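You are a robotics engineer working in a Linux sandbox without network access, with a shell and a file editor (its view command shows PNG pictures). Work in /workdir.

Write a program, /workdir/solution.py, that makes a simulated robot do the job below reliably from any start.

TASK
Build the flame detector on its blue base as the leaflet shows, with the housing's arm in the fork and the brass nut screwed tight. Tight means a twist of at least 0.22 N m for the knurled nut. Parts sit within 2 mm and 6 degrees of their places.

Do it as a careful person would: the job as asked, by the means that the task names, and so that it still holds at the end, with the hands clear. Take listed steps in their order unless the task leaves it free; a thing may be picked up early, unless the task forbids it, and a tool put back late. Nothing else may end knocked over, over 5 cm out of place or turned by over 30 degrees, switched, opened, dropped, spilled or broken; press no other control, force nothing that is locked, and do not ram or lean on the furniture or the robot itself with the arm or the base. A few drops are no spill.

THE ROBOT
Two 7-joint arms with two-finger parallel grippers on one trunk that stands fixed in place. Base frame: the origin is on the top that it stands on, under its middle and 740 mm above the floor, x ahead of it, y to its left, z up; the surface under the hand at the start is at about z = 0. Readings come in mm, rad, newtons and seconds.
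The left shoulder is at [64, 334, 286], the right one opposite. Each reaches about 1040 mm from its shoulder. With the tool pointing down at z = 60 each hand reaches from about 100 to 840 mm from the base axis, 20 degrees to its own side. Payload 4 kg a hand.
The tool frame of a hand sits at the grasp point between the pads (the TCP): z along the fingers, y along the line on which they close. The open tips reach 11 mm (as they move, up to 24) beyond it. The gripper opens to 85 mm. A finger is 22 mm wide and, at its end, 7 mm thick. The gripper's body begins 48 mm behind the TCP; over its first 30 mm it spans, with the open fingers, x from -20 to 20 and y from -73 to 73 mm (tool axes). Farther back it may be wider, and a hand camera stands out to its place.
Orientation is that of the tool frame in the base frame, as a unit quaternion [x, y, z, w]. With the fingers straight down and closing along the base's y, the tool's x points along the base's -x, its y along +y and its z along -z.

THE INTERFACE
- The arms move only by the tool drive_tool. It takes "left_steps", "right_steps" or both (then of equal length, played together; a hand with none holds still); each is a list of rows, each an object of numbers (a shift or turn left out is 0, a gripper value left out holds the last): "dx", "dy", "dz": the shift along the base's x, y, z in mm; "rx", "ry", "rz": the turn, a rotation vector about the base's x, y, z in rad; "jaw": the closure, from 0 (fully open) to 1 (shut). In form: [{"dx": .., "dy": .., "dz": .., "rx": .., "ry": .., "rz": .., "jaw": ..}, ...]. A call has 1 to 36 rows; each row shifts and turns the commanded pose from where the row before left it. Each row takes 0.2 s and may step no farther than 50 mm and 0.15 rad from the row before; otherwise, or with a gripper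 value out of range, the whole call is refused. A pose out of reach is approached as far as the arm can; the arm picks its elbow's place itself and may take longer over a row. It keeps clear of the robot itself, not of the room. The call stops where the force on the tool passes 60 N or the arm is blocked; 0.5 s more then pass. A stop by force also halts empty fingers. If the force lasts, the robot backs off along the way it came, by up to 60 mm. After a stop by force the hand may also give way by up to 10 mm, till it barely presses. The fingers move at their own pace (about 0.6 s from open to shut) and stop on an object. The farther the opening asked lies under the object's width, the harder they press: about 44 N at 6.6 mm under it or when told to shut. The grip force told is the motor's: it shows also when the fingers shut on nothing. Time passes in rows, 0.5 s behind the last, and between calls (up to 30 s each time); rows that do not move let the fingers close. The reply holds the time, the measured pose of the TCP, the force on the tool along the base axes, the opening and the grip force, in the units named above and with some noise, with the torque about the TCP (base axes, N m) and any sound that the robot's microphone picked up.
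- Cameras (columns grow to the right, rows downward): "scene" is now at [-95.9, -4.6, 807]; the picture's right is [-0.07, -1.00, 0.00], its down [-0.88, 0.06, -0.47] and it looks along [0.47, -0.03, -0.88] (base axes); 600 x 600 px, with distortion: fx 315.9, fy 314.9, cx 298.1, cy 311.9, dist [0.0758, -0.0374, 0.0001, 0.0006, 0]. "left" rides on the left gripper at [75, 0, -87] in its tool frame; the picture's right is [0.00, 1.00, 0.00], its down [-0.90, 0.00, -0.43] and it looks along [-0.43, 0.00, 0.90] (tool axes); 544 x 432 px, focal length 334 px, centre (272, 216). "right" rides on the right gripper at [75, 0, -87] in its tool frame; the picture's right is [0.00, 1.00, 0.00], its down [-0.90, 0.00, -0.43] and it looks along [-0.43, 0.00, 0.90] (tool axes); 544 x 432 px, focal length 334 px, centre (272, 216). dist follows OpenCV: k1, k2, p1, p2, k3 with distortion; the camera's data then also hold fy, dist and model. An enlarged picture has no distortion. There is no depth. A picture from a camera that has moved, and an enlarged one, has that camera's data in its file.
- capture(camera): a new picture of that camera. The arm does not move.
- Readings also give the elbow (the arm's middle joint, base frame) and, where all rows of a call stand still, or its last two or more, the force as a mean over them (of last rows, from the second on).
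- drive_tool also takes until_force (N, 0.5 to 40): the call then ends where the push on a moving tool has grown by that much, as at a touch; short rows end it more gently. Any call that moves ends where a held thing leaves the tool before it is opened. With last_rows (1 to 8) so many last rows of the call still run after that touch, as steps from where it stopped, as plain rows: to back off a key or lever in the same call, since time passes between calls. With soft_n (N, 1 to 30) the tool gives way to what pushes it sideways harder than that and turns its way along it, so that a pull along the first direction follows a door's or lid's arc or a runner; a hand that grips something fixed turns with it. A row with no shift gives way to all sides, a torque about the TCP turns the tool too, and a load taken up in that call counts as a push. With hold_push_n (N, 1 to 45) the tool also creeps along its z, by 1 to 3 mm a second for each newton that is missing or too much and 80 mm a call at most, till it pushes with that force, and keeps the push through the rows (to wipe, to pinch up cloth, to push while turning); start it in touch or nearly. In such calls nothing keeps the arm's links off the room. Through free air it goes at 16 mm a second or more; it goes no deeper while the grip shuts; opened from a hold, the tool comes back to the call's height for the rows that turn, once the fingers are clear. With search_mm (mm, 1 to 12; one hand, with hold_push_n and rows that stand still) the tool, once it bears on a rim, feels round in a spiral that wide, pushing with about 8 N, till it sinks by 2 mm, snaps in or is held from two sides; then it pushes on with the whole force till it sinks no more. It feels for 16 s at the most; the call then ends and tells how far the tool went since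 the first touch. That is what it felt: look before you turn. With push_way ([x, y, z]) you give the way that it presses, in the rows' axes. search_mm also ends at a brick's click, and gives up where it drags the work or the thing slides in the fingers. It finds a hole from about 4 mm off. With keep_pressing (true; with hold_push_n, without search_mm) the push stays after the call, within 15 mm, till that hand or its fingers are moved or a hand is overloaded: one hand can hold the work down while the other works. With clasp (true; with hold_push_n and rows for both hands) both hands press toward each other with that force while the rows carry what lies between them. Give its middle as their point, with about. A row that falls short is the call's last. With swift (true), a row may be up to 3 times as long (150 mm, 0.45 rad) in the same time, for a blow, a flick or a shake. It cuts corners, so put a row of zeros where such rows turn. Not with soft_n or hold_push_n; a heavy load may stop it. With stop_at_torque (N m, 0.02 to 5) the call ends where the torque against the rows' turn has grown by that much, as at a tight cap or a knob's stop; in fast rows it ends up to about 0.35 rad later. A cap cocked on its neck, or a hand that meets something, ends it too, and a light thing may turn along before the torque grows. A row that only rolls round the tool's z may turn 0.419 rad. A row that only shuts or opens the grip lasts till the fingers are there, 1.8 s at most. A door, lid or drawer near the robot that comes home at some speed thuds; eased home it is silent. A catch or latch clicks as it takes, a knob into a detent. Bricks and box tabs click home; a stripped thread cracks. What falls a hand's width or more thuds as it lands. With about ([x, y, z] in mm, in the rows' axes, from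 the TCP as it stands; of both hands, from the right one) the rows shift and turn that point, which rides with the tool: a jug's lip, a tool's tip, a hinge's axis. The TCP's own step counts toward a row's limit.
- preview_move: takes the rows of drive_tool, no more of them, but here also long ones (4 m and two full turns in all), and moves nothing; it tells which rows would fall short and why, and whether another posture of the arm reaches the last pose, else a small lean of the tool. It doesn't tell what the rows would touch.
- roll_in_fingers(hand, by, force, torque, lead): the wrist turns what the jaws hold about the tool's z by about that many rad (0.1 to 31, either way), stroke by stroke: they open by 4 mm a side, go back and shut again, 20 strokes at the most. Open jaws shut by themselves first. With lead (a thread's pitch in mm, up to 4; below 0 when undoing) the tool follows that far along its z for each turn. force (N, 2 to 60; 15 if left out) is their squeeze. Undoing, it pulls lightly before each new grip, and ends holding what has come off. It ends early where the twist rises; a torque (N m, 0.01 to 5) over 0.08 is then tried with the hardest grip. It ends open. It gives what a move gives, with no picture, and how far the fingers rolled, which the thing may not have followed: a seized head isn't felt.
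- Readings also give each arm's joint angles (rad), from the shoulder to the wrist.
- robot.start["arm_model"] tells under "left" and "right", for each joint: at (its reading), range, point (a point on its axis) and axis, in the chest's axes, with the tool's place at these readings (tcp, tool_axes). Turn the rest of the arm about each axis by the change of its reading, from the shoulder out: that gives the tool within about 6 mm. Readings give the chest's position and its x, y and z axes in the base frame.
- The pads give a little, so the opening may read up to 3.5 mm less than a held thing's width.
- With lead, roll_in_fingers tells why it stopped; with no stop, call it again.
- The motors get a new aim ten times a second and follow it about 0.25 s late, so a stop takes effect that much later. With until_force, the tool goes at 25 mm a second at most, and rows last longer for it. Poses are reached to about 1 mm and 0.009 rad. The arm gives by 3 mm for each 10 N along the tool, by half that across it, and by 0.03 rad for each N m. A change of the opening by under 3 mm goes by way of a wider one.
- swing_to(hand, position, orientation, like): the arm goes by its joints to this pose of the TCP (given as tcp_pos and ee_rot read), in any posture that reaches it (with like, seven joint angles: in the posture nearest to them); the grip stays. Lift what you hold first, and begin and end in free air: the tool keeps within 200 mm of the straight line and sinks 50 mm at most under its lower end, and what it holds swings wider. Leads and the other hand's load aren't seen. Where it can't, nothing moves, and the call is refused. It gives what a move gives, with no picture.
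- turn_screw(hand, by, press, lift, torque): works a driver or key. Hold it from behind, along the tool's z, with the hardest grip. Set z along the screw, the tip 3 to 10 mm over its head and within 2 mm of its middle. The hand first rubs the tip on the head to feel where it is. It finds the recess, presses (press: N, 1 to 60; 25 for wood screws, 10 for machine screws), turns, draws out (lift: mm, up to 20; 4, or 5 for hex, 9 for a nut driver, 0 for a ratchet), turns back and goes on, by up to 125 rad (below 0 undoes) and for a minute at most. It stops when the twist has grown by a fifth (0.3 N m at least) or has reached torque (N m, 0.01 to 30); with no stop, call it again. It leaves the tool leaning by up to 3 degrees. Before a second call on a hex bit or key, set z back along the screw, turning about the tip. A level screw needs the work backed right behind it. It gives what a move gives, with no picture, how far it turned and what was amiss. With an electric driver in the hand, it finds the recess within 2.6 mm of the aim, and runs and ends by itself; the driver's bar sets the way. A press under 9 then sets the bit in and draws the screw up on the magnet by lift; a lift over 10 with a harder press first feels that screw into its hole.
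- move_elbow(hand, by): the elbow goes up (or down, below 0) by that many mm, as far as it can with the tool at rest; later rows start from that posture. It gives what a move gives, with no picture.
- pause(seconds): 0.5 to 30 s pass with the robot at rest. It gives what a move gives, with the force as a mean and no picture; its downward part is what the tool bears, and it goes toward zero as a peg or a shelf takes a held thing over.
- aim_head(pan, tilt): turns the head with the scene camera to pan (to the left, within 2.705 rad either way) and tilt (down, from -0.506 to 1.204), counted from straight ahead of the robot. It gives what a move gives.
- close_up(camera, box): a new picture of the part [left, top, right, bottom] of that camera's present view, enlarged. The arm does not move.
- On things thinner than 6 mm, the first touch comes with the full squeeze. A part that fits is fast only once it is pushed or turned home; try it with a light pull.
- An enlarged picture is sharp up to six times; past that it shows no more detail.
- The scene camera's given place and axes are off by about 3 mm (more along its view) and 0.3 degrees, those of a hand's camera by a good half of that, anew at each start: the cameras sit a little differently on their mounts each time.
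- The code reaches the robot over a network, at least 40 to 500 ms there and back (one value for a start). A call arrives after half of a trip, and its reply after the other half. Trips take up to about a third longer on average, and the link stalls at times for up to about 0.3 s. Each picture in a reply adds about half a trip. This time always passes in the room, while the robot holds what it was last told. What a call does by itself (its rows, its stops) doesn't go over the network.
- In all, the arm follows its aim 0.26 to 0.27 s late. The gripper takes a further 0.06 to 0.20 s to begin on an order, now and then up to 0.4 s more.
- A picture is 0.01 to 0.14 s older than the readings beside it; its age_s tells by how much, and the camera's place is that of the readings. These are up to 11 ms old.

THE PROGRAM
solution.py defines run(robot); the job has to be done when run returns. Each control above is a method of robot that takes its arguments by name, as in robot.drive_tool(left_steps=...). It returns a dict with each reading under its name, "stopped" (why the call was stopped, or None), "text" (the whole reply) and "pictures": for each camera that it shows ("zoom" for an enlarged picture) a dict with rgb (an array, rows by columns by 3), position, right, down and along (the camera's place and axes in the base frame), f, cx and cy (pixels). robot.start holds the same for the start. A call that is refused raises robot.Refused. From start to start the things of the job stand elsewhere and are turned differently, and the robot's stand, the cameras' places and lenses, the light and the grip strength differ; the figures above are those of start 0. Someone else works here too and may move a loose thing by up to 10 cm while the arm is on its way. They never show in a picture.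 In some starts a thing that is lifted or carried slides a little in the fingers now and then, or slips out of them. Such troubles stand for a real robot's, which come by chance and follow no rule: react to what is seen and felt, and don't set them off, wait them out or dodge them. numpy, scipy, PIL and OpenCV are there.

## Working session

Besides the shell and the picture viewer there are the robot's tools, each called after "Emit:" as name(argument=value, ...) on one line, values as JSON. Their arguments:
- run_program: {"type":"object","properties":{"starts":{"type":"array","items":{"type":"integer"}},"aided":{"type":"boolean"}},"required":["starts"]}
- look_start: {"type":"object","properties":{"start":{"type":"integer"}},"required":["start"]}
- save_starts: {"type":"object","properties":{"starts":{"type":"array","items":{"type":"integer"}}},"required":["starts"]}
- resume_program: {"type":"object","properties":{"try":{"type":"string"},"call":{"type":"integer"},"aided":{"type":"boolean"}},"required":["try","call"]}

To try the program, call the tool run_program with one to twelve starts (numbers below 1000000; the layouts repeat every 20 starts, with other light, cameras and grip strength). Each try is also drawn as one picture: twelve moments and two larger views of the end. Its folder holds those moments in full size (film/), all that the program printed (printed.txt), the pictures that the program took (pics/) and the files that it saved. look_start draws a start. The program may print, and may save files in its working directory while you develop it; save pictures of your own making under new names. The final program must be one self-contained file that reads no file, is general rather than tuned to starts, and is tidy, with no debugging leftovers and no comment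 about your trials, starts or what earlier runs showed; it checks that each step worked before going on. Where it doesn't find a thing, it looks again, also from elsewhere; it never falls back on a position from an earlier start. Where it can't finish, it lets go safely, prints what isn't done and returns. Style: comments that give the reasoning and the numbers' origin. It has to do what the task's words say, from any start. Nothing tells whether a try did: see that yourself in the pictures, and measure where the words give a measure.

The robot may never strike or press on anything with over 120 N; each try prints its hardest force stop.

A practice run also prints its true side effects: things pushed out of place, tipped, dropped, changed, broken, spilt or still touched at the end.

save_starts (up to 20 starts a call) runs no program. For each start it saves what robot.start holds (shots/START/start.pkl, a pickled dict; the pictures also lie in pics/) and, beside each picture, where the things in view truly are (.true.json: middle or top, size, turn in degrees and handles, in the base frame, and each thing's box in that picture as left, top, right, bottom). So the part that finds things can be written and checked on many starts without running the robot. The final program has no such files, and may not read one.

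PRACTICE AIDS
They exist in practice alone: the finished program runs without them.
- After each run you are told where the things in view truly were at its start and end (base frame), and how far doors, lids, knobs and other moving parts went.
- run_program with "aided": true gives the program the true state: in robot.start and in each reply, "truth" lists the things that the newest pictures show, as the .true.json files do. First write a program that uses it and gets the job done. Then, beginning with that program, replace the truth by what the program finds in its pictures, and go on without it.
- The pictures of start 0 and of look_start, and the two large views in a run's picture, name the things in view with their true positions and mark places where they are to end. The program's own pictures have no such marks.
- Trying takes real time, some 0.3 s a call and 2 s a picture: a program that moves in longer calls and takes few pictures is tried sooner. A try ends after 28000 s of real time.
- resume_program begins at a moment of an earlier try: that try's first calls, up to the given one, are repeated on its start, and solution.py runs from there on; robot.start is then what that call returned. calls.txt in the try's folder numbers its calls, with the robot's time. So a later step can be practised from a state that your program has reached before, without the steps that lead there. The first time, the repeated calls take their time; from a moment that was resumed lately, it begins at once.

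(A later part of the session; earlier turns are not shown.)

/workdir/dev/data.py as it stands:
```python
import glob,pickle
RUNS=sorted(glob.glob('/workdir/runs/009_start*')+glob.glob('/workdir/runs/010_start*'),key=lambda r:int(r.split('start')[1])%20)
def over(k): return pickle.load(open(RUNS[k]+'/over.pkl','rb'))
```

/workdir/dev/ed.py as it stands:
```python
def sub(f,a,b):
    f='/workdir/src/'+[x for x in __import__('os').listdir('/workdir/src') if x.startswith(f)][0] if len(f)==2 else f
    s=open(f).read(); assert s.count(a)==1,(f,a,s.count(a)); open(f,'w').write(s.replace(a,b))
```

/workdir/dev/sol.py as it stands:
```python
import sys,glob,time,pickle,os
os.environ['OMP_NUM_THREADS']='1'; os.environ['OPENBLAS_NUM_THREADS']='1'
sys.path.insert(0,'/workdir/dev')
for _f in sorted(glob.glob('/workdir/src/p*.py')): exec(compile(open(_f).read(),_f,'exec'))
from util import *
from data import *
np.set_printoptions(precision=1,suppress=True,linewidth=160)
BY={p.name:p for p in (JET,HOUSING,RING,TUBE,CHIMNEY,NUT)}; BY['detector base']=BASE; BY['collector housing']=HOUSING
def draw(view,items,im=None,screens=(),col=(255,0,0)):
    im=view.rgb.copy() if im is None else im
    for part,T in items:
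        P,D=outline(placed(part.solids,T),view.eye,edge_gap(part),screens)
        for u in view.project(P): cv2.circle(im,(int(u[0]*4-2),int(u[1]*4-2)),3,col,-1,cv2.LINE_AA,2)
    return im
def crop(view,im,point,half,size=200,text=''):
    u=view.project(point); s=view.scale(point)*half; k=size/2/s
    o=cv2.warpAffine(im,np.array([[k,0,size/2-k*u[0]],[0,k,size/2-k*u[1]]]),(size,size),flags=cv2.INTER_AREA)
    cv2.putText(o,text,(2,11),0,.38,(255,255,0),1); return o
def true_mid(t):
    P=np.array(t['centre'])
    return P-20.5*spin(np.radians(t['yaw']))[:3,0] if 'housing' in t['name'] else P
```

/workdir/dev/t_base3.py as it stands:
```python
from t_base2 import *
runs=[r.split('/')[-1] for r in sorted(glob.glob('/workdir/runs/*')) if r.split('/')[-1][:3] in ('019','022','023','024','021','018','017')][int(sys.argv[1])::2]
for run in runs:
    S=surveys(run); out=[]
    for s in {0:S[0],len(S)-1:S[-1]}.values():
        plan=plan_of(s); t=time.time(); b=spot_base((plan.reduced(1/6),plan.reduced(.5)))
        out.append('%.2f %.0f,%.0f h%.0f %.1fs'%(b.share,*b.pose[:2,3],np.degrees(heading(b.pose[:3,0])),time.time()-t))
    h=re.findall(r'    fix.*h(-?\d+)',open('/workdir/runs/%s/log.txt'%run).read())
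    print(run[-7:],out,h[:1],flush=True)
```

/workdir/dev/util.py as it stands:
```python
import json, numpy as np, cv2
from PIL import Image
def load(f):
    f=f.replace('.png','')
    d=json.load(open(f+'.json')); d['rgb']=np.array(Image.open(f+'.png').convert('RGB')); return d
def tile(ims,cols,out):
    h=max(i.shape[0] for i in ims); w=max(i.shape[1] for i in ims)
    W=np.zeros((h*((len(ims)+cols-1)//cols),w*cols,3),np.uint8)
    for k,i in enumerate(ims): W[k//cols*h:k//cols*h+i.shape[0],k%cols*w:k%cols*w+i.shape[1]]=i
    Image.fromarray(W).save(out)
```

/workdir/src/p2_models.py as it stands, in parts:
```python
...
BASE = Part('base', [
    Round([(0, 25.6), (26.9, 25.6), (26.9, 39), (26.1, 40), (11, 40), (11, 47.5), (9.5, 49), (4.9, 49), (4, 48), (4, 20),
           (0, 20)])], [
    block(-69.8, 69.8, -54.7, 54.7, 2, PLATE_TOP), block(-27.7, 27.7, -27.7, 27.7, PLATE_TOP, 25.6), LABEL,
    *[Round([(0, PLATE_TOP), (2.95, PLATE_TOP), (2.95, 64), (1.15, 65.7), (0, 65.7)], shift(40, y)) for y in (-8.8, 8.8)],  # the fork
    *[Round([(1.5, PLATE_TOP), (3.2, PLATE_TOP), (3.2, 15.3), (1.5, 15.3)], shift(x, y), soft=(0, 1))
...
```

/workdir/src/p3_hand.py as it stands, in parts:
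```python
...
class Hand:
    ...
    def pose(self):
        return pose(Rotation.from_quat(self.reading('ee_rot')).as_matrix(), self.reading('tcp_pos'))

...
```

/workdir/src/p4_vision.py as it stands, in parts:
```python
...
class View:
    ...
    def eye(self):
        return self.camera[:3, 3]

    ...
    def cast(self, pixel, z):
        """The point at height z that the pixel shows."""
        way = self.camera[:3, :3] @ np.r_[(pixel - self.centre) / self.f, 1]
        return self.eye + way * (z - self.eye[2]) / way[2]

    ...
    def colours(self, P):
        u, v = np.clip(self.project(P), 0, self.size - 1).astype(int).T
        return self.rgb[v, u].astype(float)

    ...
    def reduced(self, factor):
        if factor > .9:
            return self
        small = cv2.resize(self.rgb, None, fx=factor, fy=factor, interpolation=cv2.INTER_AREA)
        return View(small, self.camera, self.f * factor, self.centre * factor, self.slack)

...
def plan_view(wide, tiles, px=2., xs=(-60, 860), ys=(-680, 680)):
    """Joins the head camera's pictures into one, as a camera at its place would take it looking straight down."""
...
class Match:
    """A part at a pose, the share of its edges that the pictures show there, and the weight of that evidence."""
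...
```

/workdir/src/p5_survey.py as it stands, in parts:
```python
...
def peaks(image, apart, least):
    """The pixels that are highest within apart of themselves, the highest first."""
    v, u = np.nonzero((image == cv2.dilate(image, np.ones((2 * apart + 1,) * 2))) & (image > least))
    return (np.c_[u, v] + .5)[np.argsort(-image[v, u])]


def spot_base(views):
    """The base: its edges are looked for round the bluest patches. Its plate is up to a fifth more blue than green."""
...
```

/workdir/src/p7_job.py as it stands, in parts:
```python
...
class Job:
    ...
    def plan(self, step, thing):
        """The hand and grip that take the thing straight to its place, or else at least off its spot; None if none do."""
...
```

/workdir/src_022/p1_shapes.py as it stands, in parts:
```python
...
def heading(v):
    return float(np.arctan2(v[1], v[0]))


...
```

View /workdir/m.png

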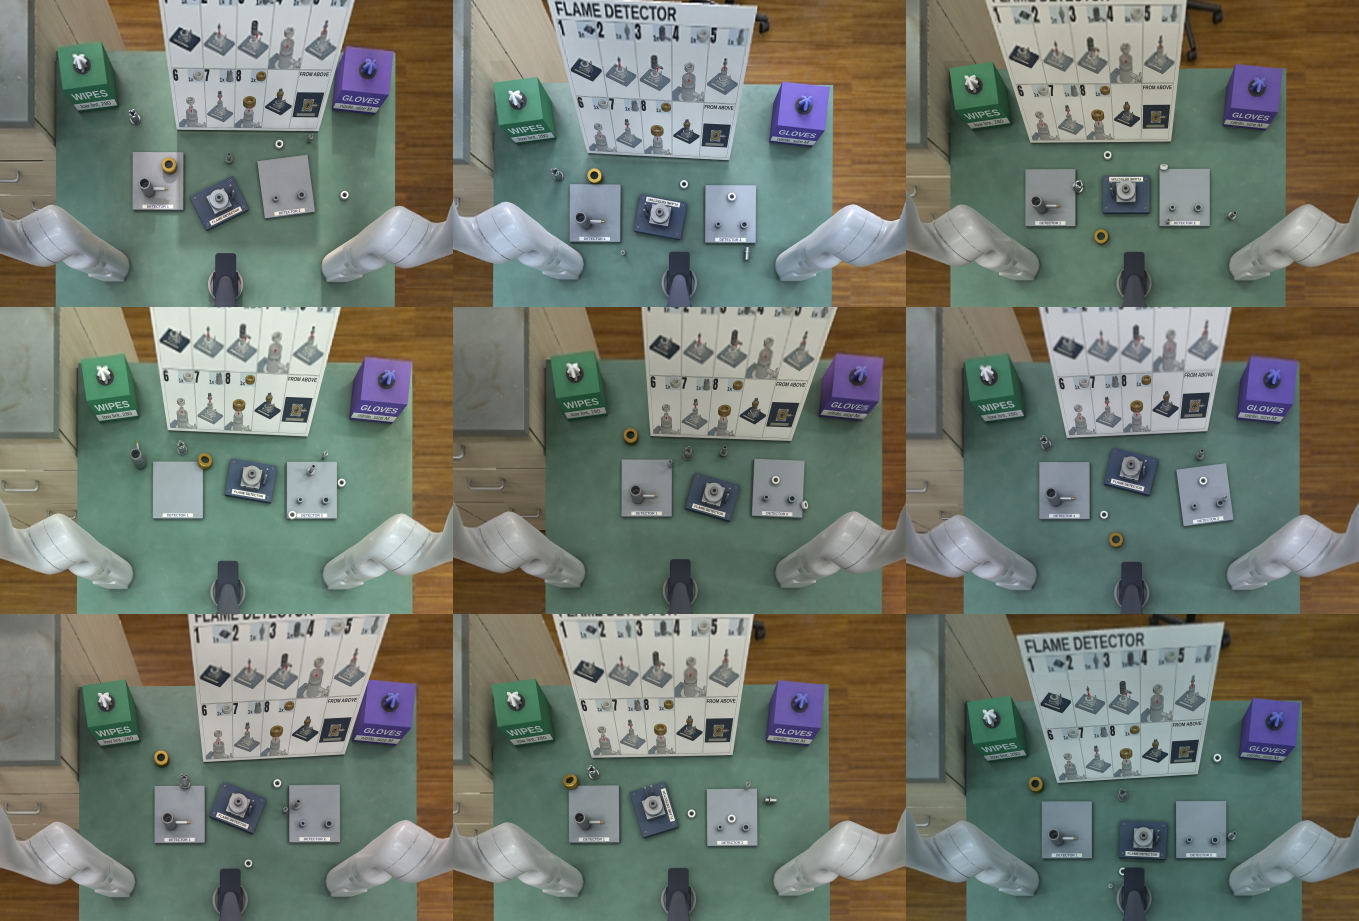

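```bash
cd /workdir/dev; python3 - <<'E'
from ed import sub
sub('p5','''    """The base: its edges are looked for round the bluest patches. Its plate is up to a fifth more blue than green."""
    coarse = views[0]
    red, green, blue = np.moveaxis(coarse.rgb.astype(np.float32) + 1, 2, 0)
    blueness = np.clip(blue / np.maximum(red, green) - .95, 0, .2) * (red < 1.25 * green)  # the purple carton is redder
    best = Match(BASE, np.eye(4))
    for pixel in peaks(cv2.GaussianBlur(blueness, (0, 0), 14), 15, 0)[:6]:
''','''    """The base: its edges are looked for round the patches that are most like its plate in colour."""
    coarse = views[0]
    mat = np.median(coarse.colours([(x, y, 0) for x in range(100, 600, 10) for y in range(-400, 400, 10)]), 0)
    off = np.log((coarse.rgb + 1.) / (mat * PLATE_TINT))  # measured against the mat, so the light's colour drops out
    likeness = np.exp(-.5 * (off.std(2) / .05) ** 2 - .5 * (off.mean(2) / .3) ** 2)  # shadows change the mean alone
    best = Match(BASE, np.eye(4))
    for pixel in peaks(cv2.GaussianBlur(likeness, (0, 0), 14), 15, 0)[:10]:
''')
sub('p5','''TABLE = (-20, 620, -520, 520)  # the stretch in x and y that is searched for parts
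''','''TABLE = (-20, 620, -520, 520)  # the stretch in x and y that is searched for parts
PLATE_TINT = np.array([.70, .66, .89])  # red, green and blue of the base's plate, as shares of the mat's
''')
E
cat > t_col2.py <<'E'
exec(open('/workdir/dev/sol.py').read())
for k in range(20):
    o=over(k); plan=plan_view(o['wide'],o['tiles']); t=time.time()
    tb=[t for t in o['things'] if t['name']=='detector base'][0]
    coarse=plan.reduced(1/6)
    mat = np.median(coarse.colours([(x, y, 0) for x in range(100, 600, 10) for y in range(-400, 400, 10)]), 0)
    off = np.log((coarse.rgb + 1.) / (mat * PLATE_TINT))
    L = cv2.GaussianBlur(np.exp(-.5 * (off.std(2) / .05) ** 2 - .5 * (off.mean(2) / .3) ** 2),(0,0),14)
    P=peaks(L,15,0)[:6]
    b=spot_base((coarse,plan.reduced(.5)))
    print(k,[(int(np.linalg.norm(coarse.cast(p,14)[:2]-tb['centre'][:2])),round(L[int(p[1]),int(p[0])],2)) for p in P[:4]],'%.2f'%b.share,b.pose[:2,3]-tb['centre'][:2],'%.1f'%((np.degrees(heading(b.pose[:3,0]))-tb['yaw']+180)%360-180),'%.1fs'%(time.time()-t),flush=True)
E
python3 t_col2.py
```

```text
0 [(38, np.float64(0.35)), (304, np.float64(0.23)), (382, np.float64(0.08)), (488, np.float64(0.06))] 0.64 [1.5 2.5] 0.1 0.7s
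1 [(34, np.float64(0.23)), (264, np.float64(0.17)), (468, np.float64(0.04)), (281, np.float64(0.03))] 0.64 [ 5.9 -0.1] -0.3 0.6s
2 [(33, np.float64(0.35)), (329, np.float64(0.14)), (247, np.float64(0.04)), (365, np.float64(0.03))] 0.71 [ 3.7 -4.6] 0.1 0.6s
3 [(28, np.float64(0.32)), (301, np.float64(0.12)), (246, np.float64(0.09)), (454, np.float64(0.04))] 0.63 [-3.2 -3.9] 0.2 0.6s
4 [(32, np.float64(0.33)), (273, np.float64(0.13)), (316, np.float64(0.09)), (456, np.float64(0.02))] 0.69 [ 3.1 -1.8] -0.1 0.6s
5 [(35, np.float64(0.32)), (332, np.float64(0.11)), (261, np.float64(0.09)), (395, np.float64(0.04))] 0.68 [-3.9  2.8] -0.2 0.7s
6 [(22, np.float64(0.32)), (260, np.float64(0.13)), (366, np.float64(0.08)), (381, np.float64(0.03))] 0.71 [ -2.9 -10. ] 0.4 0.7s
7 [(34, np.float64(0.37)), (336, np.float64(0.13)), (292, np.float64(0.06)), (241, np.float64(0.03))] 0.65 [-2.4  4.8] 0.9 0.7s
8 [(34, np.float64(0.34)), (239, np.float64(0.13)), (283, np.float64(0.08)), (472, np.float64(0.04))] 0.67 [ 0.2 -3.7] 0.3 0.7s
9 [(34, np.float64(0.34)), (286, np.float64(0.13)), (439, np.float64(0.04)), (393, np.float64(0.02))] 0.70 [-3.9 -4.7] 0.5 0.7s
10 [(38, np.float64(0.34)), (350, np.float64(0.04)), (420, np.float64(0.03)), (463, np.float64(0.03))] 0.64 [-6.6 -1. ] -0.0 0.7s
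11 [(33, np.float64(0.3)), (292, np.float64(0.13)), (236, np.float64(0.07)), (436, np.float64(0.03))] 0.62 [ 1.9 -0. ] 0.4 0.6s
12 [(35, np.float64(0.37)), (348, np.float64(0.1)), (268, np.float64(0.07)), (401, np.float64(0.03))] 0.72 [1.7 4. ] 0.1 0.6s
13 [(33, np.float64(0.34)), (292, np.float64(0.13)), (315, np.float64(0.06)), (410, np.float64(0.04))] 0.62 [-3.  2.] 0.0 0.7s
14 [(34, np.float64(0.36)), (324, np.float64(0.12)), (231, np.float64(0.08)), (430, np.float64(0.03))] 0.69 [5.7 4.1] -0.1 0.6s
15 [(36, np.float64(0.34)), (369, np.float64(0.14)), (205, np.float64(0.05)), (385, np.float64(0.03))] 0.65 [ 0.9 -6.7] 0.1 0.7s
16 [(31, np.float64(0.32)), (368, np.float64(0.07)), (494, np.float64(0.05)), (250, np.float64(0.02))] 0.64 [ 4.2 -1.5] 0.6 0.7s
17 [(31, np.float64(0.37)), (412, np.float64(0.16)), (260, np.float64(0.06)), (378, np.float64(0.03))] 0.63 [ 3.  -0.7] 0.0 0.7s
18 [(17, np.float64(0.31)), (213, np.float64(0.12)), (227, np.float64(0.09)), (415, np.float64(0.05))] 0.60 [-3.4  2.7] 0.3 0.7s
19 [(38, np.float64(0.33)), (326, np.float64(0.16)), (359, np.float64(0.08)), (321, np.float64(0.05))] 0.70 [5.1 1. ] 0.3 0.7s
```

```bash
cd /workdir/dev; (python3 t_base3.py 0 > /tmp/b0.txt 2>&1 &  python3 t_base3.py 1 > /tmp/b1.txt 2>&1; wait); cat /tmp/b0.txt /tmp/b1.txt | cut -c1-120; python3 t_survey.py 2>&1 | cut -c1-200
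```

```text
_start1 ['0.64 201,58 h80 0.7s', '0.50 130,46 h78 0.7s'] ['80']
_start4 ['0.71 283,-96 h-106 0.7s', '0.59 283,-96 h-106 0.7s'] ['-106']
_start4 ['0.72 283,-96 h-106 0.6s'] ['-106']
_start8 ['0.67 177,-29 h-93 0.7s', '0.57 177,-29 h-93 0.7s'] ['-93']
start42 ['0.69 272,27 h90 0.7s', '0.55 272,27 h90 0.7s'] ['90']
start45 ['0.61 359,-6 h-104 0.8s'] ['-104']
start49 ['0.67 212,-73 h80 0.7s', '0.59 212,-73 h80 0.7s'] ['81']
start51 ['0.54 231,-13 h162 0.7s', '0.45 231,-13 h162 0.7s'] ['162']
start65 ['0.68 367,-2 h-104 0.7s', '0.55 367,-2 h-104 0.8s'] ['-104']
start69 ['0.67 213,-76 h80 0.8s', '0.57 213,-76 h80 0.7s'] ['80']
start54 ['0.64 356,-71 h-14 0.8s', '0.54 356,-71 h-14 0.8s'] ['-14']
start56 ['0.67 154,90 h14 0.7s', '0.59 154,90 h14 0.7s'] ['14']
start65 ['0.68 367,-2 h-104 0.7s', '0.55 367,-2 h-104 0.6s'] ['-104']
start57 ['0.62 351,-35 h7 0.6s'] ['7']
start71 ['0.67 233,-20 h162 1.4s'] ['162']
start79 ['0.70 255,105 h-96 0.7s', '0.70 255,105 h-96 0.7s'] ['-96']
start82 ['0.57 264,23 h90 0.8s', '0.49 264,23 h90 0.6s'] ['90']
start89 ['0.69 217,-70 h81 0.7s', '0.58 217,-70 h81 0.6s'] ['80']
start12 ['0.69 362,49 h2 0.7s', '0.57 362,49 h2 0.7s'] ['2']
start19 ['0.70 255,98 h-96 0.7s', '0.69 255,98 h-96 0.7s'] ['-96']
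_start7 ['0.66 276,71 h17 0.6s', '0.58 276,71 h17 0.7s'] ['16']
start40 ['0.66 246,19 h-64 0.7s'] ['-64']
start43 ['0.72 338,-65 h-100 0.6s', '0.59 338,-65 h-100 0.6s'] ['-100']
start46 ['0.72 280,-22 h-112 0.9s', '0.61 280,-22 h-112 0.7s'] ['-112']
start50 ['0.61 207,35 h-17 0.7s', '0.55 207,35 h-17 0.8s'] ['-17']
start60 ['0.63 247,21 h-64 0.7s', '0.55 247,21 h-64 0.7s'] ['-64']
start66 ['0.70 282,-22 h-112 0.7s', '0.58 282,-22 h-112 0.7s'] ['-112']
start53 ['0.54 339,31 h94 0.7s', '0.45 338,31 h94 0.7s'] ['94']
start55 ['0.65 306,-80 h102 0.7s', '0.54 306,-80 h102 0.7s'] ['102']
start63 ['0.66 335,-67 h-100 0.9s', '0.54 335,-67 h-100 0.7s'] ['-100']
start55 ['0.65 306,-80 h102 0.7s', '0.53 306,-80 h102 0.6s'] ['102']
start65 ['0.68 367,-2 h-104 0.8s', '0.56 367,-2 h-104 0.7s'] ['-104']
start78 ['0.64 241,30 h-154 0.7s', '0.55 241,30 h-154 0.8s'] ['-154']
start80 ['0.66 247,16 h-64 0.8s'] ['-64']
start83 ['0.68 334,-65 h-99 0.7s', '0.56 334,-65 h-99 0.7s'] ['-100']
 0 t 21 leaflet 0.53 blobs 24 | false housing 0.48 32 (27 -302)
 1 t 23 leaflet 0.39 blobs 24 | false housing 0.52 43 (394 -114), ring 0.49 38 (181 -190)
 2 t 20 leaflet 0.69 blobs 24 | false housing 0.83 41 (196 -481)
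 3 t 22 leaflet 0.58 blobs 24
 4 t 21 leaflet 0.59 blobs 24 | false housing 0.83 31 (152 416)
 5 t 25 leaflet 0.59 blobs 24 | false housing 0.60 38 (24 -315), housing 0.59 36 (24 321)
 6 t 23 leaflet 0.43 blobs 24 | MISS insulator ring at [110.1 -64.    4. ] blob 4[(np.float64(0.52), 56), (np.float64(0.52), 53)] | false tube 0.61 65 (105 -63), housing 0.45 34 (430 36)
 7 t 18 leaflet 0.68 blobs 24
 8 t 30 leaflet 0.50 blobs 24 | MISS insulator ring at [86.2 29.3  4. ] blob 8[(np.float64(0.56), 36), (np.float64(0.56), 36)] | false tube 0.69 36 (83 28), housing 0.47 49 (174 -41)
 9 t 24 leaflet 0.53 blobs 24 | false housing 0.92 35 (176 460)
10 t 33 leaflet 0.54 blobs 24 | false housing 0.53 34 (22 319)
11 t 37 leaflet 0.42 blobs 24 | MISS insulator ring at [96.9 84.   4. ] blob 5[(np.float64(0.51), 53), (np.float64(0.5), 47)] | false tube 0.64 71 (93 80)
12 t 20 leaflet 0.54 blobs 24 | false nut 0.55 57 (559 -480)
13 t 26 leaflet 0.64 blobs 24 | false housing 0.63 38 (26 319), nut 0.48 38 (575 -479)
14 t 22 leaflet 0.46 blobs 24 | MISS insulator ring at [ 157.7 -118.9    4. ] blob 4[(np.float64(0.51), 53), (np.float64(0.51), 53)] | false tube 0.63 60 (153 -117), housing 0.48 52 (341 -91)
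15 t 29 leaflet 0.63 blobs 24
16 t 28 leaflet 0.64 blobs 24 | false ring 0.55 50 (155 -120), housing 0.47 32 (403 -139)
17 t 23 leaflet 0.58 blobs 24
18 t 29 leaflet 0.55 blobs 24 | false ring 0.50 44 (174 -184), housing 0.58 37 (26 -314)
19 t 23 leaflet 0.49 blobs 24
castle chimney share [56.6 62.6 68.8 73.2] score [ 96.2 128.8 141.5 166.5]
collector tube share [45.2 54.1 68.  78.6] score [33.9 46.6 83.2 95.9]
flame jet share [55.1 60.1 69.7 83.2] score [32.2 34.1 55.7 80.2]
housing share [55.1 56.7 60.4 67.6] score [125.7 132.5 150.3 194.2]
insulator ring share [54.7 56.5 61.1 70.3] score [ 65.4  66.5  81.1 107.2]
knurled nut share [58.3 65.  74.7 86.8] score [ 68.6 109.1 152.  186.8]
```

```bash
cd /workdir; cat src/p7_job.py
```

```text
# ---------------------------------------------------------------- the job

TRIES = len(STEPS) + 30  # a part that lies badly, is moved or slips out takes two or three more


class Job:
    """What is known of the table, and the steps that change it."""

    def __init__(self, robot):
        self.robot, self.state = robot, dict(robot.start)
        self.hands = [Hand(robot, name, self.state) for name in ('left', 'right')]
        self.base, self.fixtures = None, []
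        self.built = []  # the parts in place, with their poses in the base's frame
        self.loose, self.doubtful = [], []  # the other parts, and matches that may be they
        self.bias = None  # how far the head camera is off, once a hand camera has shown that
        self.strayed = False  # whether the next part may have been left on the base
        self.tried = []  # hands and poses with which the next part was gone for
        self.missed = None  # where the next part was last missed
        self.in_vain = []  # the camera's places from which it was looked for in vain

    # -- what is where

    def stack(self):
        return [self.base, *(Match(m.part, self.base.pose @ m.pose) for m in self.built)] if self.base else []

    def top(self):
        return max(m.pose[2, 3] + m.part.height for m in self.stack())

    def solids(self, but=None):
        """What may hide things from a hand camera."""
        things = [(m.part.solids, m.pose) for m in self.stack() if m.part is not but] + [(TRUNK[:3], np.eye(4))]
        return [s for thing in things for s in placed(*thing)]

    def cloud(self, but=None):
        """Points on everything that the hands must not touch."""
        things = [*self.fixtures, *self.stack(), *(m for m in self.loose if m is not but)]
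        points = [BODY, *(apply(m.pose, m.part.skin) for m in things)]
        points += [apply(m.pose, TISSUE) for m in things if m.part in BOXES]
        points += [CABINET + m.pose[:3, 3] for m in things if m.part is BOXES[0]]
        points = np.vstack(points)
        return points[points[:, 2] > 1]

    def needed(self):
        return [step.part for step in STEPS[len(self.built):]]

    def survey(self):
        """Takes both arms out of the head camera's sight and finds everything that is not yet built in."""
        for hand in sorted(self.hands, key=lambda h: -h.side * h.pose[1, 3]):
            self.park(hand)
        plan = plan_view(*head_pictures(self.robot))
        if self.bias is not None:
            plan.camera = shift(*self.bias) @ plan.camera
        base, others = spot_fixtures(plan)
        if base.share < .3:
            raise Trouble('the blue base is not in sight')
        self.base, self.fixtures = base, others
        clear, self.doubtful = spot_parts(plan, [*self.stack(), *self.fixtures], list(dict.fromkeys(self.needed())))
        self.loose = []
        for match in clear:
            spare = sum(m.part is match.part for m in self.loose) >= self.needed().count(match.part)
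            (self.doubtful if spare or self.on_socket(match) else self.loose).append(match)
        self.doubtful.sort(key=lambda m: -m.score)

    def on_socket(self, match):
        """Whether the match is really one of the board's sockets, which look like rings."""
        rims = [apply(m.pose @ s.at, (0, 0, 18)) for m in self.fixtures if m.part is SOCKET_BOARD for s in SOCKETS.solids]
        near = 5 if match.views else 9
        return match.part is RING and any(np.linalg.norm((rim - match.middle)[:2]) < near for rim in rims)

    def follow_base(self, T):
        """Takes a hand camera's pose of the base. The first of these also shows the head camera's error."""
        if self.bias is None:
            self.bias = (T - self.base.pose)[:2, 3]
            for match in (*self.fixtures, *self.loose, *self.doubtful):
                match.pose = shift(*self.bias) @ match.pose
        self.base.pose = T

    # -- getting about

    def route(self, hand, goal, opening=None):
        """The lowest path to goal that clears everything and that the arm can follow, or None."""
        start = hand.aim = hand.pose
        roll, cloud = hand.roll_to(goal), self.cloud()
        boxes = with_load(hand, max(hand.opening, opening or 0))
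        at_ends = np.minimum(clearance(start, boxes, cloud), clearance(goal, boxes, cloud)) - 1.5

        def raised(T, height):  # it passes over the detector even if someone has moved that by 100 mm
            roof = self.top() + 8 - max(0, np.linalg.norm((T - self.base.pose)[:2, 3]) - 170) / 2
            return shift(z=max(0, max(height, roof) - lowest(T, boxes).min())) @ T

        hubs = [(x, y) for x in (260, 180) for y in ((start[1, 3] + goal[1, 3]) / 2, 0)] + [(380, start[1, 3])]
        # In a tight place it leaves and arrives along the tool, with less of a gap. A height of 66 clears any loose part.
        for (gap, back), hub, height in itertools.product(((14, 0), (5, 40)), [None, *hubs], (66, 100, 135, 180, 270)):
            out, over = start @ shift(z=-back), goal @ shift(z=-back)
            first, last, need = raised(out, height), raised(over, height), np.minimum(gap, at_ends)
            between = hand.path(last, 30, first, roll)
            if hub:
                share = 1 - np.abs(np.linspace(-1, 1, len(between) + 1))[1:]
                bend = np.r_[hub - (first[:2, 3] + last[:2, 3]) / 2, 0]
                between = [shift(*bend * s) @ T for s, T in zip(share, between)]
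            path = [start]
            for T in [out, first, *(raised(T, height) for T in between), over, goal]:
                path += hand.path(T, 35, path[-1]) if np.abs(T - path[-1]).max() > 1e-6 else []
            if all((clearance(T, boxes, cloud) >= need).all() for T in path[:0:-1]) and hand.can_follow(path[1:]):
                return path[1:]
        return None

    def rise(self, hand):
        """Takes the hand high above the table; tells whether there was a way."""
        here = hand.pose
        goals = [shift(300, 400 * hand.side, 300) @ spin(np.pi) @ DOWN]
        goals += [pose(here[:3, :3], (x, here[1, 3], 340)) for x in (np.clip(here[0, 3], 200, 380), 300)]
        if path := next(filter(None, (self.route(hand, goal) for goal in goals)), None):
            hand.go(path)
        return bool(path)

    def park(self, hand):
        """High up and out to its side, the hand hides nothing and leaves room for the other."""
        if hand.parked:
            return
        if not self.base:  # at the start the hands are high above the table already
            hand.go(hand.path(shift(-40, 0, 380 - hand.pose[2, 3]) @ hand.pose))
        elif not self.rise(hand):  # the arm is in a corner, so it goes back the way it came
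            for T in hand.way_back:
                hand.move(T)
            if not self.rise(hand):
                hand.move(shift(z=300 - hand.pose[2, 3]) @ hand.aim, 20)
            if hand.pose[2, 3] < 250:  # a swing may dip by 50 mm and stray sideways, over the detector's 120
                raise Trouble(f'the {hand.name} hand has no clear way up')
        hand.swing_to(shift(300, 480 * hand.side, 360) @ spin(np.pi) @ DOWN)
        hand.parked = True

    def travel(self, hand, goal, opening=None):
        """Parks the other hand and takes this one to goal, if need be by way of its own park, which unwinds the arm."""
        for other in self.hands:
            if other is not hand:
                self.park(other)
        if (path := self.route(hand, goal, opening)) is None and not hand.parked:
            self.park(hand)
            path = self.route(hand, goal, opening)
        if path is None:
            raise Trouble(f'the {hand.name} hand has no clear way')
        hand.parked, hand.way_back = False, path[len(path) // 2:][::-1]
        hand.go(path, opening)
        hand.settle(goal, 3, 3)

    def vantages(self, hand, point, distance, face=np.zeros(3)):
        """Free poses that have the point that far down the tool's axis, the best first.

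        The best are easy for the arm, have an open and new view, and look along the direction of face.
        """
        found, cloud = [], nearby(self.cloud(), point)
        rim = np.array([point + 14 * spin(a)[:3, 0] for a in around(8)])
        for pitch, back in itertools.product((0, .25, -.25), (distance, distance + 45)):
            for a in around(16):
                T = shift(*point) @ spin(a) @ DOWN @ pose(turn((0, pitch, 0))) @ shift(z=-back)
                cost = strain(hand, T)
                if cost is not None and clearance(T, hand_boxes(70), cloud).min() > 12:
                    eye = (T @ hand.mount)[:3, 3]
                    cost += .2 * abs(wrap(heading(T[:3, 0]) - heading(hand.pose[:3, 0])))
                    cost += 2 * sum(np.linalg.norm(eye - e) < 70 for e in self.in_vain) - 12 * abs(unit(eye - point) @ face)
                    found.append((cost - 4 * unhidden(rim, eye, self.solids()).mean(), T))
            if len(found) > 4:
                break
        return [T for _, T in sorted(found, key=lambda f: f[0])]

    def easiest(self, hand, poses):
        """Of poses that serve alike, the one that strains the arm least and is nearest."""
        costs = [(cost + .3 * abs(hand.roll_to(T)), T) for T in poses
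                 if (cost := access(hand, shift(z=25) @ T, 50, nearby(self.cloud(), T[:3, 3]))) is not None]
        if not costs:
            raise Trouble(f'the {hand.name} hand cannot get over the detector')
        return min(costs, key=lambda c: c[0])[1]

    def costs(self, point):
        """What it costs to use each hand there; changing hands costs a little."""
        return {hand: effort(hand, point) + .5 * hand.parked + .5 * (hand.fix is None) for hand in self.hands}

    def visit(self, point, distance, face=np.zeros(3)):
        """Brings a hand with a calibrated camera over the point and gives that hand, or None if neither gets there."""
        costs = self.costs(point)
        for hand in sorted(costs, key=costs.get):
            if choices := self.vantages(hand, point, distance, face):
                if hand.fix is None:
                    self.calibrate(hand)
                    choices = self.vantages(hand, point, distance, face) or choices
                self.travel(hand, choices[0], opening=70)
                return hand
        return None

    # -- measuring

    def calibrate(self, hand):
        """Views of the base with the wrist turned far apart tell the camera's error from the base's place."""
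        views, places, headings = [], [], []
        for _ in range(3):
            choices = self.vantages(hand, apply(self.base.pose, (0, 0, 40)), 125)
            if not choices:
                raise Trouble('the base cannot be looked at')
            self.travel(hand, max(choices[:10], key=lambda T: min([abs(wrap(heading(T[:3, 0]) - h)) for h in headings],
                                                                  default=0)), opening=70)
            headings.append(heading(hand.pose[:3, 0]))
            views.append(hand.look(apply(self.base.pose, (0, 0, 25)), 88))
            match = spot_near(BASE, self.base.pose, views[-1], self.solids(BASE) + hand.fingers(), 20,
                              (4, 4, 4, .005, .005, .15))  # its height is left free till the camera is known
            if match.share < .4:
                raise Trouble('the base is not where it was seen')
            places.append(match.pose[:3, 3])
        T = shift(*np.mean(places, 0)[:2]) @ spin(heading(match.pose[:3, 0]))
        given = views[0].camera
        # The cameras are off by about 2 mm and 0.2 degrees, and by more along their view.
        match = fit(BASE, T, views, LEVEL, self.solids(BASE), start=2.5, mount=(2, 2, 3.5, .004, .004, .004))
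        if match.share < .4:
            raise Trouble('the views of the base do not agree')
        hand.fix = inv(given) @ views[0].camera
        self.follow_base(match.pose)

    def sight(self, hand, part, point, radius, floors):
        """The part within radius of point, resting at one of those heights; None if it is not there."""
        view = hand.look(point, radius + part.reach)
        screens, small = hand.fingers() + self.solids(), view.reduced(2 / view.scale(point))
        matches = [recognise(part, view, small, point, radius, z, ANYHOW, screens, 8) for z in floors]
        matches = [with_arm(rest_level(with_face(m, view, screens), [view], screens), view, screens) for m in matches]
        matches = [m for m in matches if convincing(m) and not self.on_socket(m) and
                   rate(part, m.pose, view, screens, fresh=True).share > FAINT]
        if not matches:
            self.in_vain.append(view.eye)
            return None
        match = max(matches, key=lambda m: m.score * m.share)
        match.views = [view]
        for other in set(self.needed()) - {part}:  # a ring's edges also fit a tube's flange, but the tube's fit better
            rival = recognise(other, view, small, match.middle, 12, floors[0], ANYHOW, screens, 3)
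            if convincing(rival) and rival.score > match.score and covers(rival, view, [match.middle]):
                self.note(rival)
                return None
        return self.note(match)

    def forget(self, point):
        self.loose = [m for m in self.loose if np.linalg.norm((m.middle - point)[:2]) > 12]

    def note(self, match):
        """Enters a hand camera's match in place of whatever was thought to be there."""
        self.forget(match.middle)
        self.loose.insert(0, match)
        return match

    def guesses(self, part):
        """Where the part may be: the survey's matches and, if those failed before, what a sweep with a hand shows."""
        yield from [m for m in self.loose + self.doubtful if m.part is part and not self.on_socket(m)][:4]
        if self.missed is not None:
            grid = [np.array([x, y, 10.]) for x in (110, 240, 370, 490) for y in range(-420, 421, 140)]
            for point in [self.base.middle, *sorted(grid, key=lambda p: np.linalg.norm(p - self.missed))]:
                if (hand := self.visit(point, 130)) and (match := self.sight(hand, part, point, 85, [6])):
                    yield match

    def find(self, part):
        """The part, as a hand camera sees it from near by."""
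        places = []
        for guess in self.guesses(part):
            sure, floors = guess.share > .55, [floor_at(guess.middle, [self.base, *self.fixtures])]
            self.loose, self.doubtful = ([m for m in some if m is not guess] for some in (self.loose, self.doubtful))
            for _ in range(1 + sure):
                if hand := self.visit(guess.middle, 85, guess.pose[:3, 2] * (1, 1, 0) * (part is NUT)):
                    places.append(guess.middle)
                    if match := self.sight(hand, part, guess.middle, 16, floors):
                        self.missed = None
                        return match
            if sure and self.missed is None:  # it was there, so the survey is out of date
                break
< truncated lines 272-312 >
...pply(self.base.pose, height * UP), half)
            elif not seen:  # a small guide is easily mistaken, so it only refines what a large part has shown
                break
            T = next(m.pose for m in self.stack() if m.part is part)
            match = spot_near(part, T, view, own + self.solids(part), 1 if seen else 7, LEVEL)
            moved = (match.pose - T)[:2, 3]
            if match.share > (FAINT if part is BASE else SEEN) and not (seen and np.linalg.norm(moved) > 2.5):
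                self.base.pose, seen = match.pose if part is BASE else shift(*moved) @ self.base.pose, True
        if not seen:
            raise Trouble('the base is not where it was')

    def inspect(self, hand, step, z=None):
        """The step's part if it is seen in its place (or at height z), else None."""
        part, T = step.part, self.base.pose @ shift(z=z or step.seat)
        view, screens = hand.look(apply(T, part.middle), part.reach + 12), self.solids() + hand.fingers()
        if part is not HOUSING:
            T = spun(part, spot_near(part.plain, T, view, screens, 4, LEVEL).pose, view, screens)
        match = with_arm(refit(part, T, [view], (1.5, 1.5, 3, .1, .1, .1), screens, leaps=(1.5, 1.5, 3, 0, 0, 0)), view, screens)
        return match if real(match, view, screens) and self.seated(step, match) else None

    def peer(self, hand):
        """A ring that lies anyhow in the housing's bore, else None."""
        rim = apply(self.base.pose, RIM * UP)
        view = hand.look(rim, 26)
        housing = spot_near(HOUSING, self.stack()[-1].pose, view, [], 4, LEVEL).pose
        screens = placed(HOUSING.solids, housing)
        match = spot_in_bore(apply(housing, HOUSING.height * UP), view, screens)
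        return match if real(match, view, screens) else None

    def in_mouth(self, match):
        return match.part is RING and np.linalg.norm((match.middle - self.base.middle)[:2]) < 7 and 72 < match.middle[2] < 100

    def seated(self, step, match):
        """Whether the match is at the step's seat. One view gives heights to 2 mm; a part that sticks leans, or is 4 too high."""
        T = inv(self.base.pose) @ match.pose
        if step is STEPS[2] and self.in_mouth(match) and abs(T[2, 2]) > .7:  # if it lies askew, the tube presses it flat
            return match.middle[2] < RIM - 5
        low = NUT_HOME if step.part is NUT else step.seat  # the nut may be on its way down the thread
        return (np.hypot(*T[:2, 3]) < 5 and low - 3 < T[2, 3] < step.seat + 3 and tilt(T) < .1 and
                (step.part is not HOUSING or abs(heading(T[:3, 0])) < .1))

    # -- taking and putting

    def landings(self, hand, step, grip, cloud, give=0.):
        """The ways to put the step's part in, at each spin that looks as in the leaflet."""
        seats = [self.base.pose @ shift(z=step.seat) @ spin(a) for a in around(step.part.folds or 12)]
        return list(landings(hand, step.part, grip, seats, step.latest + give - step.seat, cloud))

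    def plan(self, step, thing):
        """The hand and grip that take the thing straight to its place, or else at least off its spot; None if none do."""
        hands, cloud = self.costs(thing.middle), self.cloud(thing)
        at_base = nearby(cloud, self.base.middle)

        def to_seat(hand, grip):
            return min((f[0] for f in self.landings(hand, step, grip, at_base)), default=np.inf)

        def to_mat(hand, grip):
            return min((f[0] for f in leans(righted(Match(thing.part, inv(grip))))), default=np.inf)

        return (len(self.tried) % 4 < 3 and choose_grip(hands, thing, cloud, to_seat, self.tried) or
                choose_grip(hands, thing, cloud, to_mat, self.tried))

    def shove(self, thing):
        """Pushes a part that the fingers cannot get round away from what it lies against."""
        stroke = choose_shove(self.costs(thing.middle), thing, self.cloud(thing))
        if not stroke:
            raise Trouble(f'the {thing.part.name} can be neither gripped nor pushed where it is')
        hand, start, end = stroke
        self.travel(hand, shift(z=BACK) @ start, opening=1)
        hand.settle(shift(z=20) @ start, 1)
        if not hand.feel(start, 4, 3):
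            hand.feel(end, 5, 3)
        hand.move(shift(z=40) @ hand.pose, 10)
        thing.pose = shift(*.6 * (end - start)[:3, 3]) @ thing.pose

    def touch_rim(self, step, turns, opening):
        """Lowers the finger tips on to the housing's rim, turned by one of the turns; gives the hand."""
        hand = next(h for h in self.hands if not h.parked)
        rim = shift(*self.base.pose[:2, 3], RIM + tip_reach(opening))
        goal = self.easiest(hand, [rim @ spin(a) @ DOWN for a in turns])
        self.travel(hand, shift(z=30) @ goal, opening)
        self.aim_at(hand, step)
        goal[:2, 3] = self.base.pose[:2, 3]
        hand.settle(shift(z=18) @ goal)
        hand.feel(shift(z=-2.5) @ goal, 6, 1.5)
        return hand

    def press(self, step):
        """A ring that is let go in the housing's mouth may cock there; the finger tips push it down level with the rim."""
        self.let_go(self.touch_rim(step, around(12), 14.5))  # at that opening they pass the tube and bear on the ring

    def fish(self, step, ring):
        """A ring that falls into the housing stands on edge, 2.5 mm proud of the rim; the finger tips pinch it there."""
        hand = self.touch_rim(step, heading(ring.pose[:3, 2]) + around(2) + np.pi / 2, 18)
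        below_tips = shift(z=tip_reach(RING.height) + 9) @ pose(turn((np.pi / 2, 0, 0)))
        self.lift(hand, Match(RING, below_tips @ shift(*-RING.middle)), RING.height, UP)
        self.set_down(hand)

    def pick(self, hand, thing, grip):
        part, (width, middle) = thing.part, span(thing.part, grip)
        self.tried.append((hand, thing.pose @ grip))
        if hand.fix is None:
            self.calibrate(hand)
        self.travel(hand, thing.pose @ grip @ shift(z=-BACK), width + SPARE + 6)
        self.check(hand, thing)
        near = shift(z=max(apply(inv(grip), part.skin)[:, 2].min() - tip_reach(width) - 6, -BACK))
        hand.move(thing.pose @ grip @ near, opening=width + SPARE)
        hand.settle(thing.pose @ grip @ near, 1, 2)
        for _ in range(3):  # the nearest view is the best, so the grip follows it
            if hand.feel(thing.pose @ grip, 5, 4):
                if np.linalg.norm((thing.pose @ grip - hand.pose)[:3, 3]) > 4.5:
                    raise Trouble(f'the fingers touched something on their way to the {part.name}')
                grip = inv(thing.pose) @ shift(z=1.5) @ thing.pose @ grip  # so near, it is what the part lies on
            goal = thing.pose @ grip
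            hand.settle(goal, .7, .5)
            self.check(hand, thing)
            if np.linalg.norm((thing.pose @ grip - goal)[:3, 3]) < 1.8:
                break
        held = inv(hand.pose) @ thing.pose
        self.lift(hand, Match(part, shift(y=-apply(held, middle)[1]) @ held), width,
                  thing.pose[:3, 2] if tilt(thing.pose) < .2 else UP)  # along its axis, as it may stand in a socket

    def lift(self, hand, load, width, way):
        """Shuts the fingers on the load, which is given in the tool frame, and lifts it that way."""
        hand.jaws(max(width - 9, 2))  # 6.6 mm under the width give the full squeeze, and the pads yield about 2
        self.forget(apply(hand.pose, load.middle))
        hand.load = righted(load)
        hand.go(hand.path(shift(*30 * way) @ hand.aim, 10))
        self.check_load(hand)

    def let_go(self, hand):
        """Opens and backs off along the fingers, far enough to see the part clear of them."""
        if hand.reading('gripper_force') > 5:
            hand.jaws(hand.opening + SPARE + 1)
        hand.load = None
        hand.move(hand.aim @ shift(z=-28), 8)
        hand.move(hand.aim @ shift(z=-20), opening=70 if lowest(hand.aim, hand_boxes(70)).min() > 50 else None)

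    def set_down(self, hand):
        """Puts the load on a free place of the mat."""
        goal = choose_rest(hand, self.hands, self.cloud())
        if goal is None:
            raise Trouble(f'there is no room to put the {hand.load.part.name} down')
        self.travel(hand, shift(z=40) @ goal)
        hand.feel(shift(z=-1.5) @ goal, 4, 3)
        put = Match(hand.load.part, hand.pose @ hand.load.pose)
        self.let_go(hand)
        self.note(put)
        self.strayed, self.tried = False, []

    def insert(self, hand, step):
        """Puts the load in its place, or so far into its guide that it slides home; False if it is held badly for that."""
        part, top = step.part, self.top()

        def tool(z):
            return self.base.pose @ shift(z=z - step.seat) @ seat @ inv(hand.load.pose)

        def deep_enough():
            return (hand.pose @ hand.load.pose)[2, 3] < min(step.latest + .9, step.seat + short + 2.5)

        for _ in range(4):
            held = hand.load.pose
            if not (options := self.landings(hand, step, inv(held), nearby(self.cloud(), self.base.middle), .9)):
                return False
            _, seat, short = min(options, key=lambda o: o[0] + .3 * abs(hand.roll_to(o[1] @ inv(held))))
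            seat = inv(self.base.pose) @ seat
            self.strayed = True
            self.travel(hand, tool(top + HOVER))
            self.check_load(hand)
            if np.abs(apply(hand.load.pose, part.skin) - apply(held, part.skin)).max() > 3:  # it slid on the way
                continue
            self.aim_at(hand, step)
            hand.settle(tool(max(top, step.entry + 9) + 3), .8)
            if not hand.feel(tool(step.entry + 2.5), 6, 3):
                hand.settle(tool(step.entry + 2.5), .4)
                if not hand.feel(tool(step.seat + short - 1.3), 8, 1.5) and short:
                    hand.settle(tool((hand.pose @ hand.load.pose)[2, 3]), .6, 9)  # it is to drop, so it should hang true
            if hand.holding and not deep_enough():  # it stands on a rim, so the hand feels round for the hole
                hand.call('drive_tool', **{f'{hand.name}_steps': [{}]}, hold_push_n=18, search_mm=3, push_way=[0, 0, -1])
                hand.aim = hand.pose
            if not hand.holding:
                raise Trouble(f'the {part.name} left the fingers')
            if deep_enough():
                self.let_go(hand)
                return True
            hand.move(shift(z=top + 14 - (hand.pose @ hand.load.pose)[2, 3]) @ hand.pose, 6)
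        raise Trouble(f'the {part.name} does not go in')

    def screw(self, step, nut):
        """Runs the nut down its thread and tightens it; gives the nut as it is seen afterwards."""
        hand = next(h for h in self.hands if not h.parked)
        height = min(nut.pose[2, 3], step.seat)
        grip = self.easiest(hand, [shift(*nut.pose[:2, 3], height) @ spin(a) @ grips(NUT)[0][1] for a in around(12)])
        self.travel(hand, grip @ shift(z=-40), opening=56)
        hand.settle(grip @ shift(z=-18), 1)
        if hand.feel(grip, 5, 4):
            raise Trouble('the fingers touched something on their way to the nut')
        hand.settle(grip)
        tight = False
        for _ in range(6):  # it is tight once the twist rises with hardly any turn
            reply = hand.call('roll_in_fingers', hand=hand.name, by=31, force=15, torque=TIGHT, lead=LEAD)
            height -= LEAD * reply['fingers rolled'] / (2 * np.pi)
            if tight := 'torque asked' in (reply['stopped'] or '') and abs(reply['fingers rolled']) < .3:
                break
        if tight and height > NUT_HOME + 3:  # tight too early, so it is cocked: it is undone for the next try
            hand.call('roll_in_fingers', hand=hand.name, by=-12, force=30, lead=-LEAD)
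            tight = False
        self.let_go(hand)
        nut = self.inspect(hand, step, NUT_HOME)
        if not (tight and nut and nut.pose[2, 3] < NUT_HOME + 2.5):
            raise Trouble('the nut is not screwed home')
        return nut

    def build(self, step):
        """One try at the step: it ends with the part in place, or moved to where it can be gripped better."""
        thing = self.find_strayed(step) if self.strayed else None
        self.strayed = thing is not None and thing.share > .6  # a doubtful match is gone for only once
        if not (thing and self.seated(step, thing)):
            thing = thing or self.find(step.part)
            if self.in_mouth(thing) and abs(thing.pose[2, 2]) <= .7 and thing.middle[2] < RIM:
                return self.fish(step, thing)
            if not (choice := self.plan(step, thing)):
                return self.press(step) if self.in_mouth(thing) else self.shove(thing)
            hand, grip = choice
            self.pick(hand, thing, grip)
            if not self.insert(hand, step):
                return self.set_down(hand)
            if not (thing := self.inspect(hand, step)) and step.part is RING:
                self.press(step)
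                thing = self.inspect(hand, step)
            if not thing:
                return None  # the next try looks where it has got to
        self.forget(thing.middle)
        if step.part is NUT:
            thing = self.screw(step, thing)
        z = NUT_HOME if step.part is NUT else step.seat
        self.built.append(Match(step.part, shift(z=z) @ spin(heading((inv(self.base.pose) @ thing.pose)[:3, 0]))))
        self.strayed, self.tried, self.in_vain = False, [], []

    def recover(self):
        """Frees the hands and looks at the table anew."""
        for hand in self.hands if self.base else ():
            hand.aim = hand.pose
            if hand.holding:
                hand.move(shift(z=25) @ hand.aim, 6)
                self.set_down(hand)
            elif not hand.parked:
                self.let_go(hand)
        self.survey()

    def leave(self):
        """Lowers whatever is still held till it touches, lets go, and takes the hands away."""
        for hand in self.hands:
            with suppress(Trouble):
                if hand.holding:
                    hand.feel(shift(z=-lowest(hand.pose, with_load(hand)).min()) @ hand.pose, 4, 5)
                    self.let_go(hand)
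                self.park(hand)

    def run(self):
        last = 'the table has not been looked at'
        troubled = True
        for _ in range(TRIES):
            try:
                if troubled:
                    self.recover()
                troubled = False
                self.build(STEPS[len(self.built)])
            except Exception as trouble:  # whatever it was, the hands are freed and the table is looked at anew
                troubled, last = True, str(trouble)
            if not self.needed():
                break
        self.leave()
        if self.needed():
            print(f'Not done: {", ".join(part.name for part in self.needed())}. The last trouble: {last}.')
        else:
            print('The detector is built and its nut is tight.')


def run(robot):
    Job(robot).run()
```

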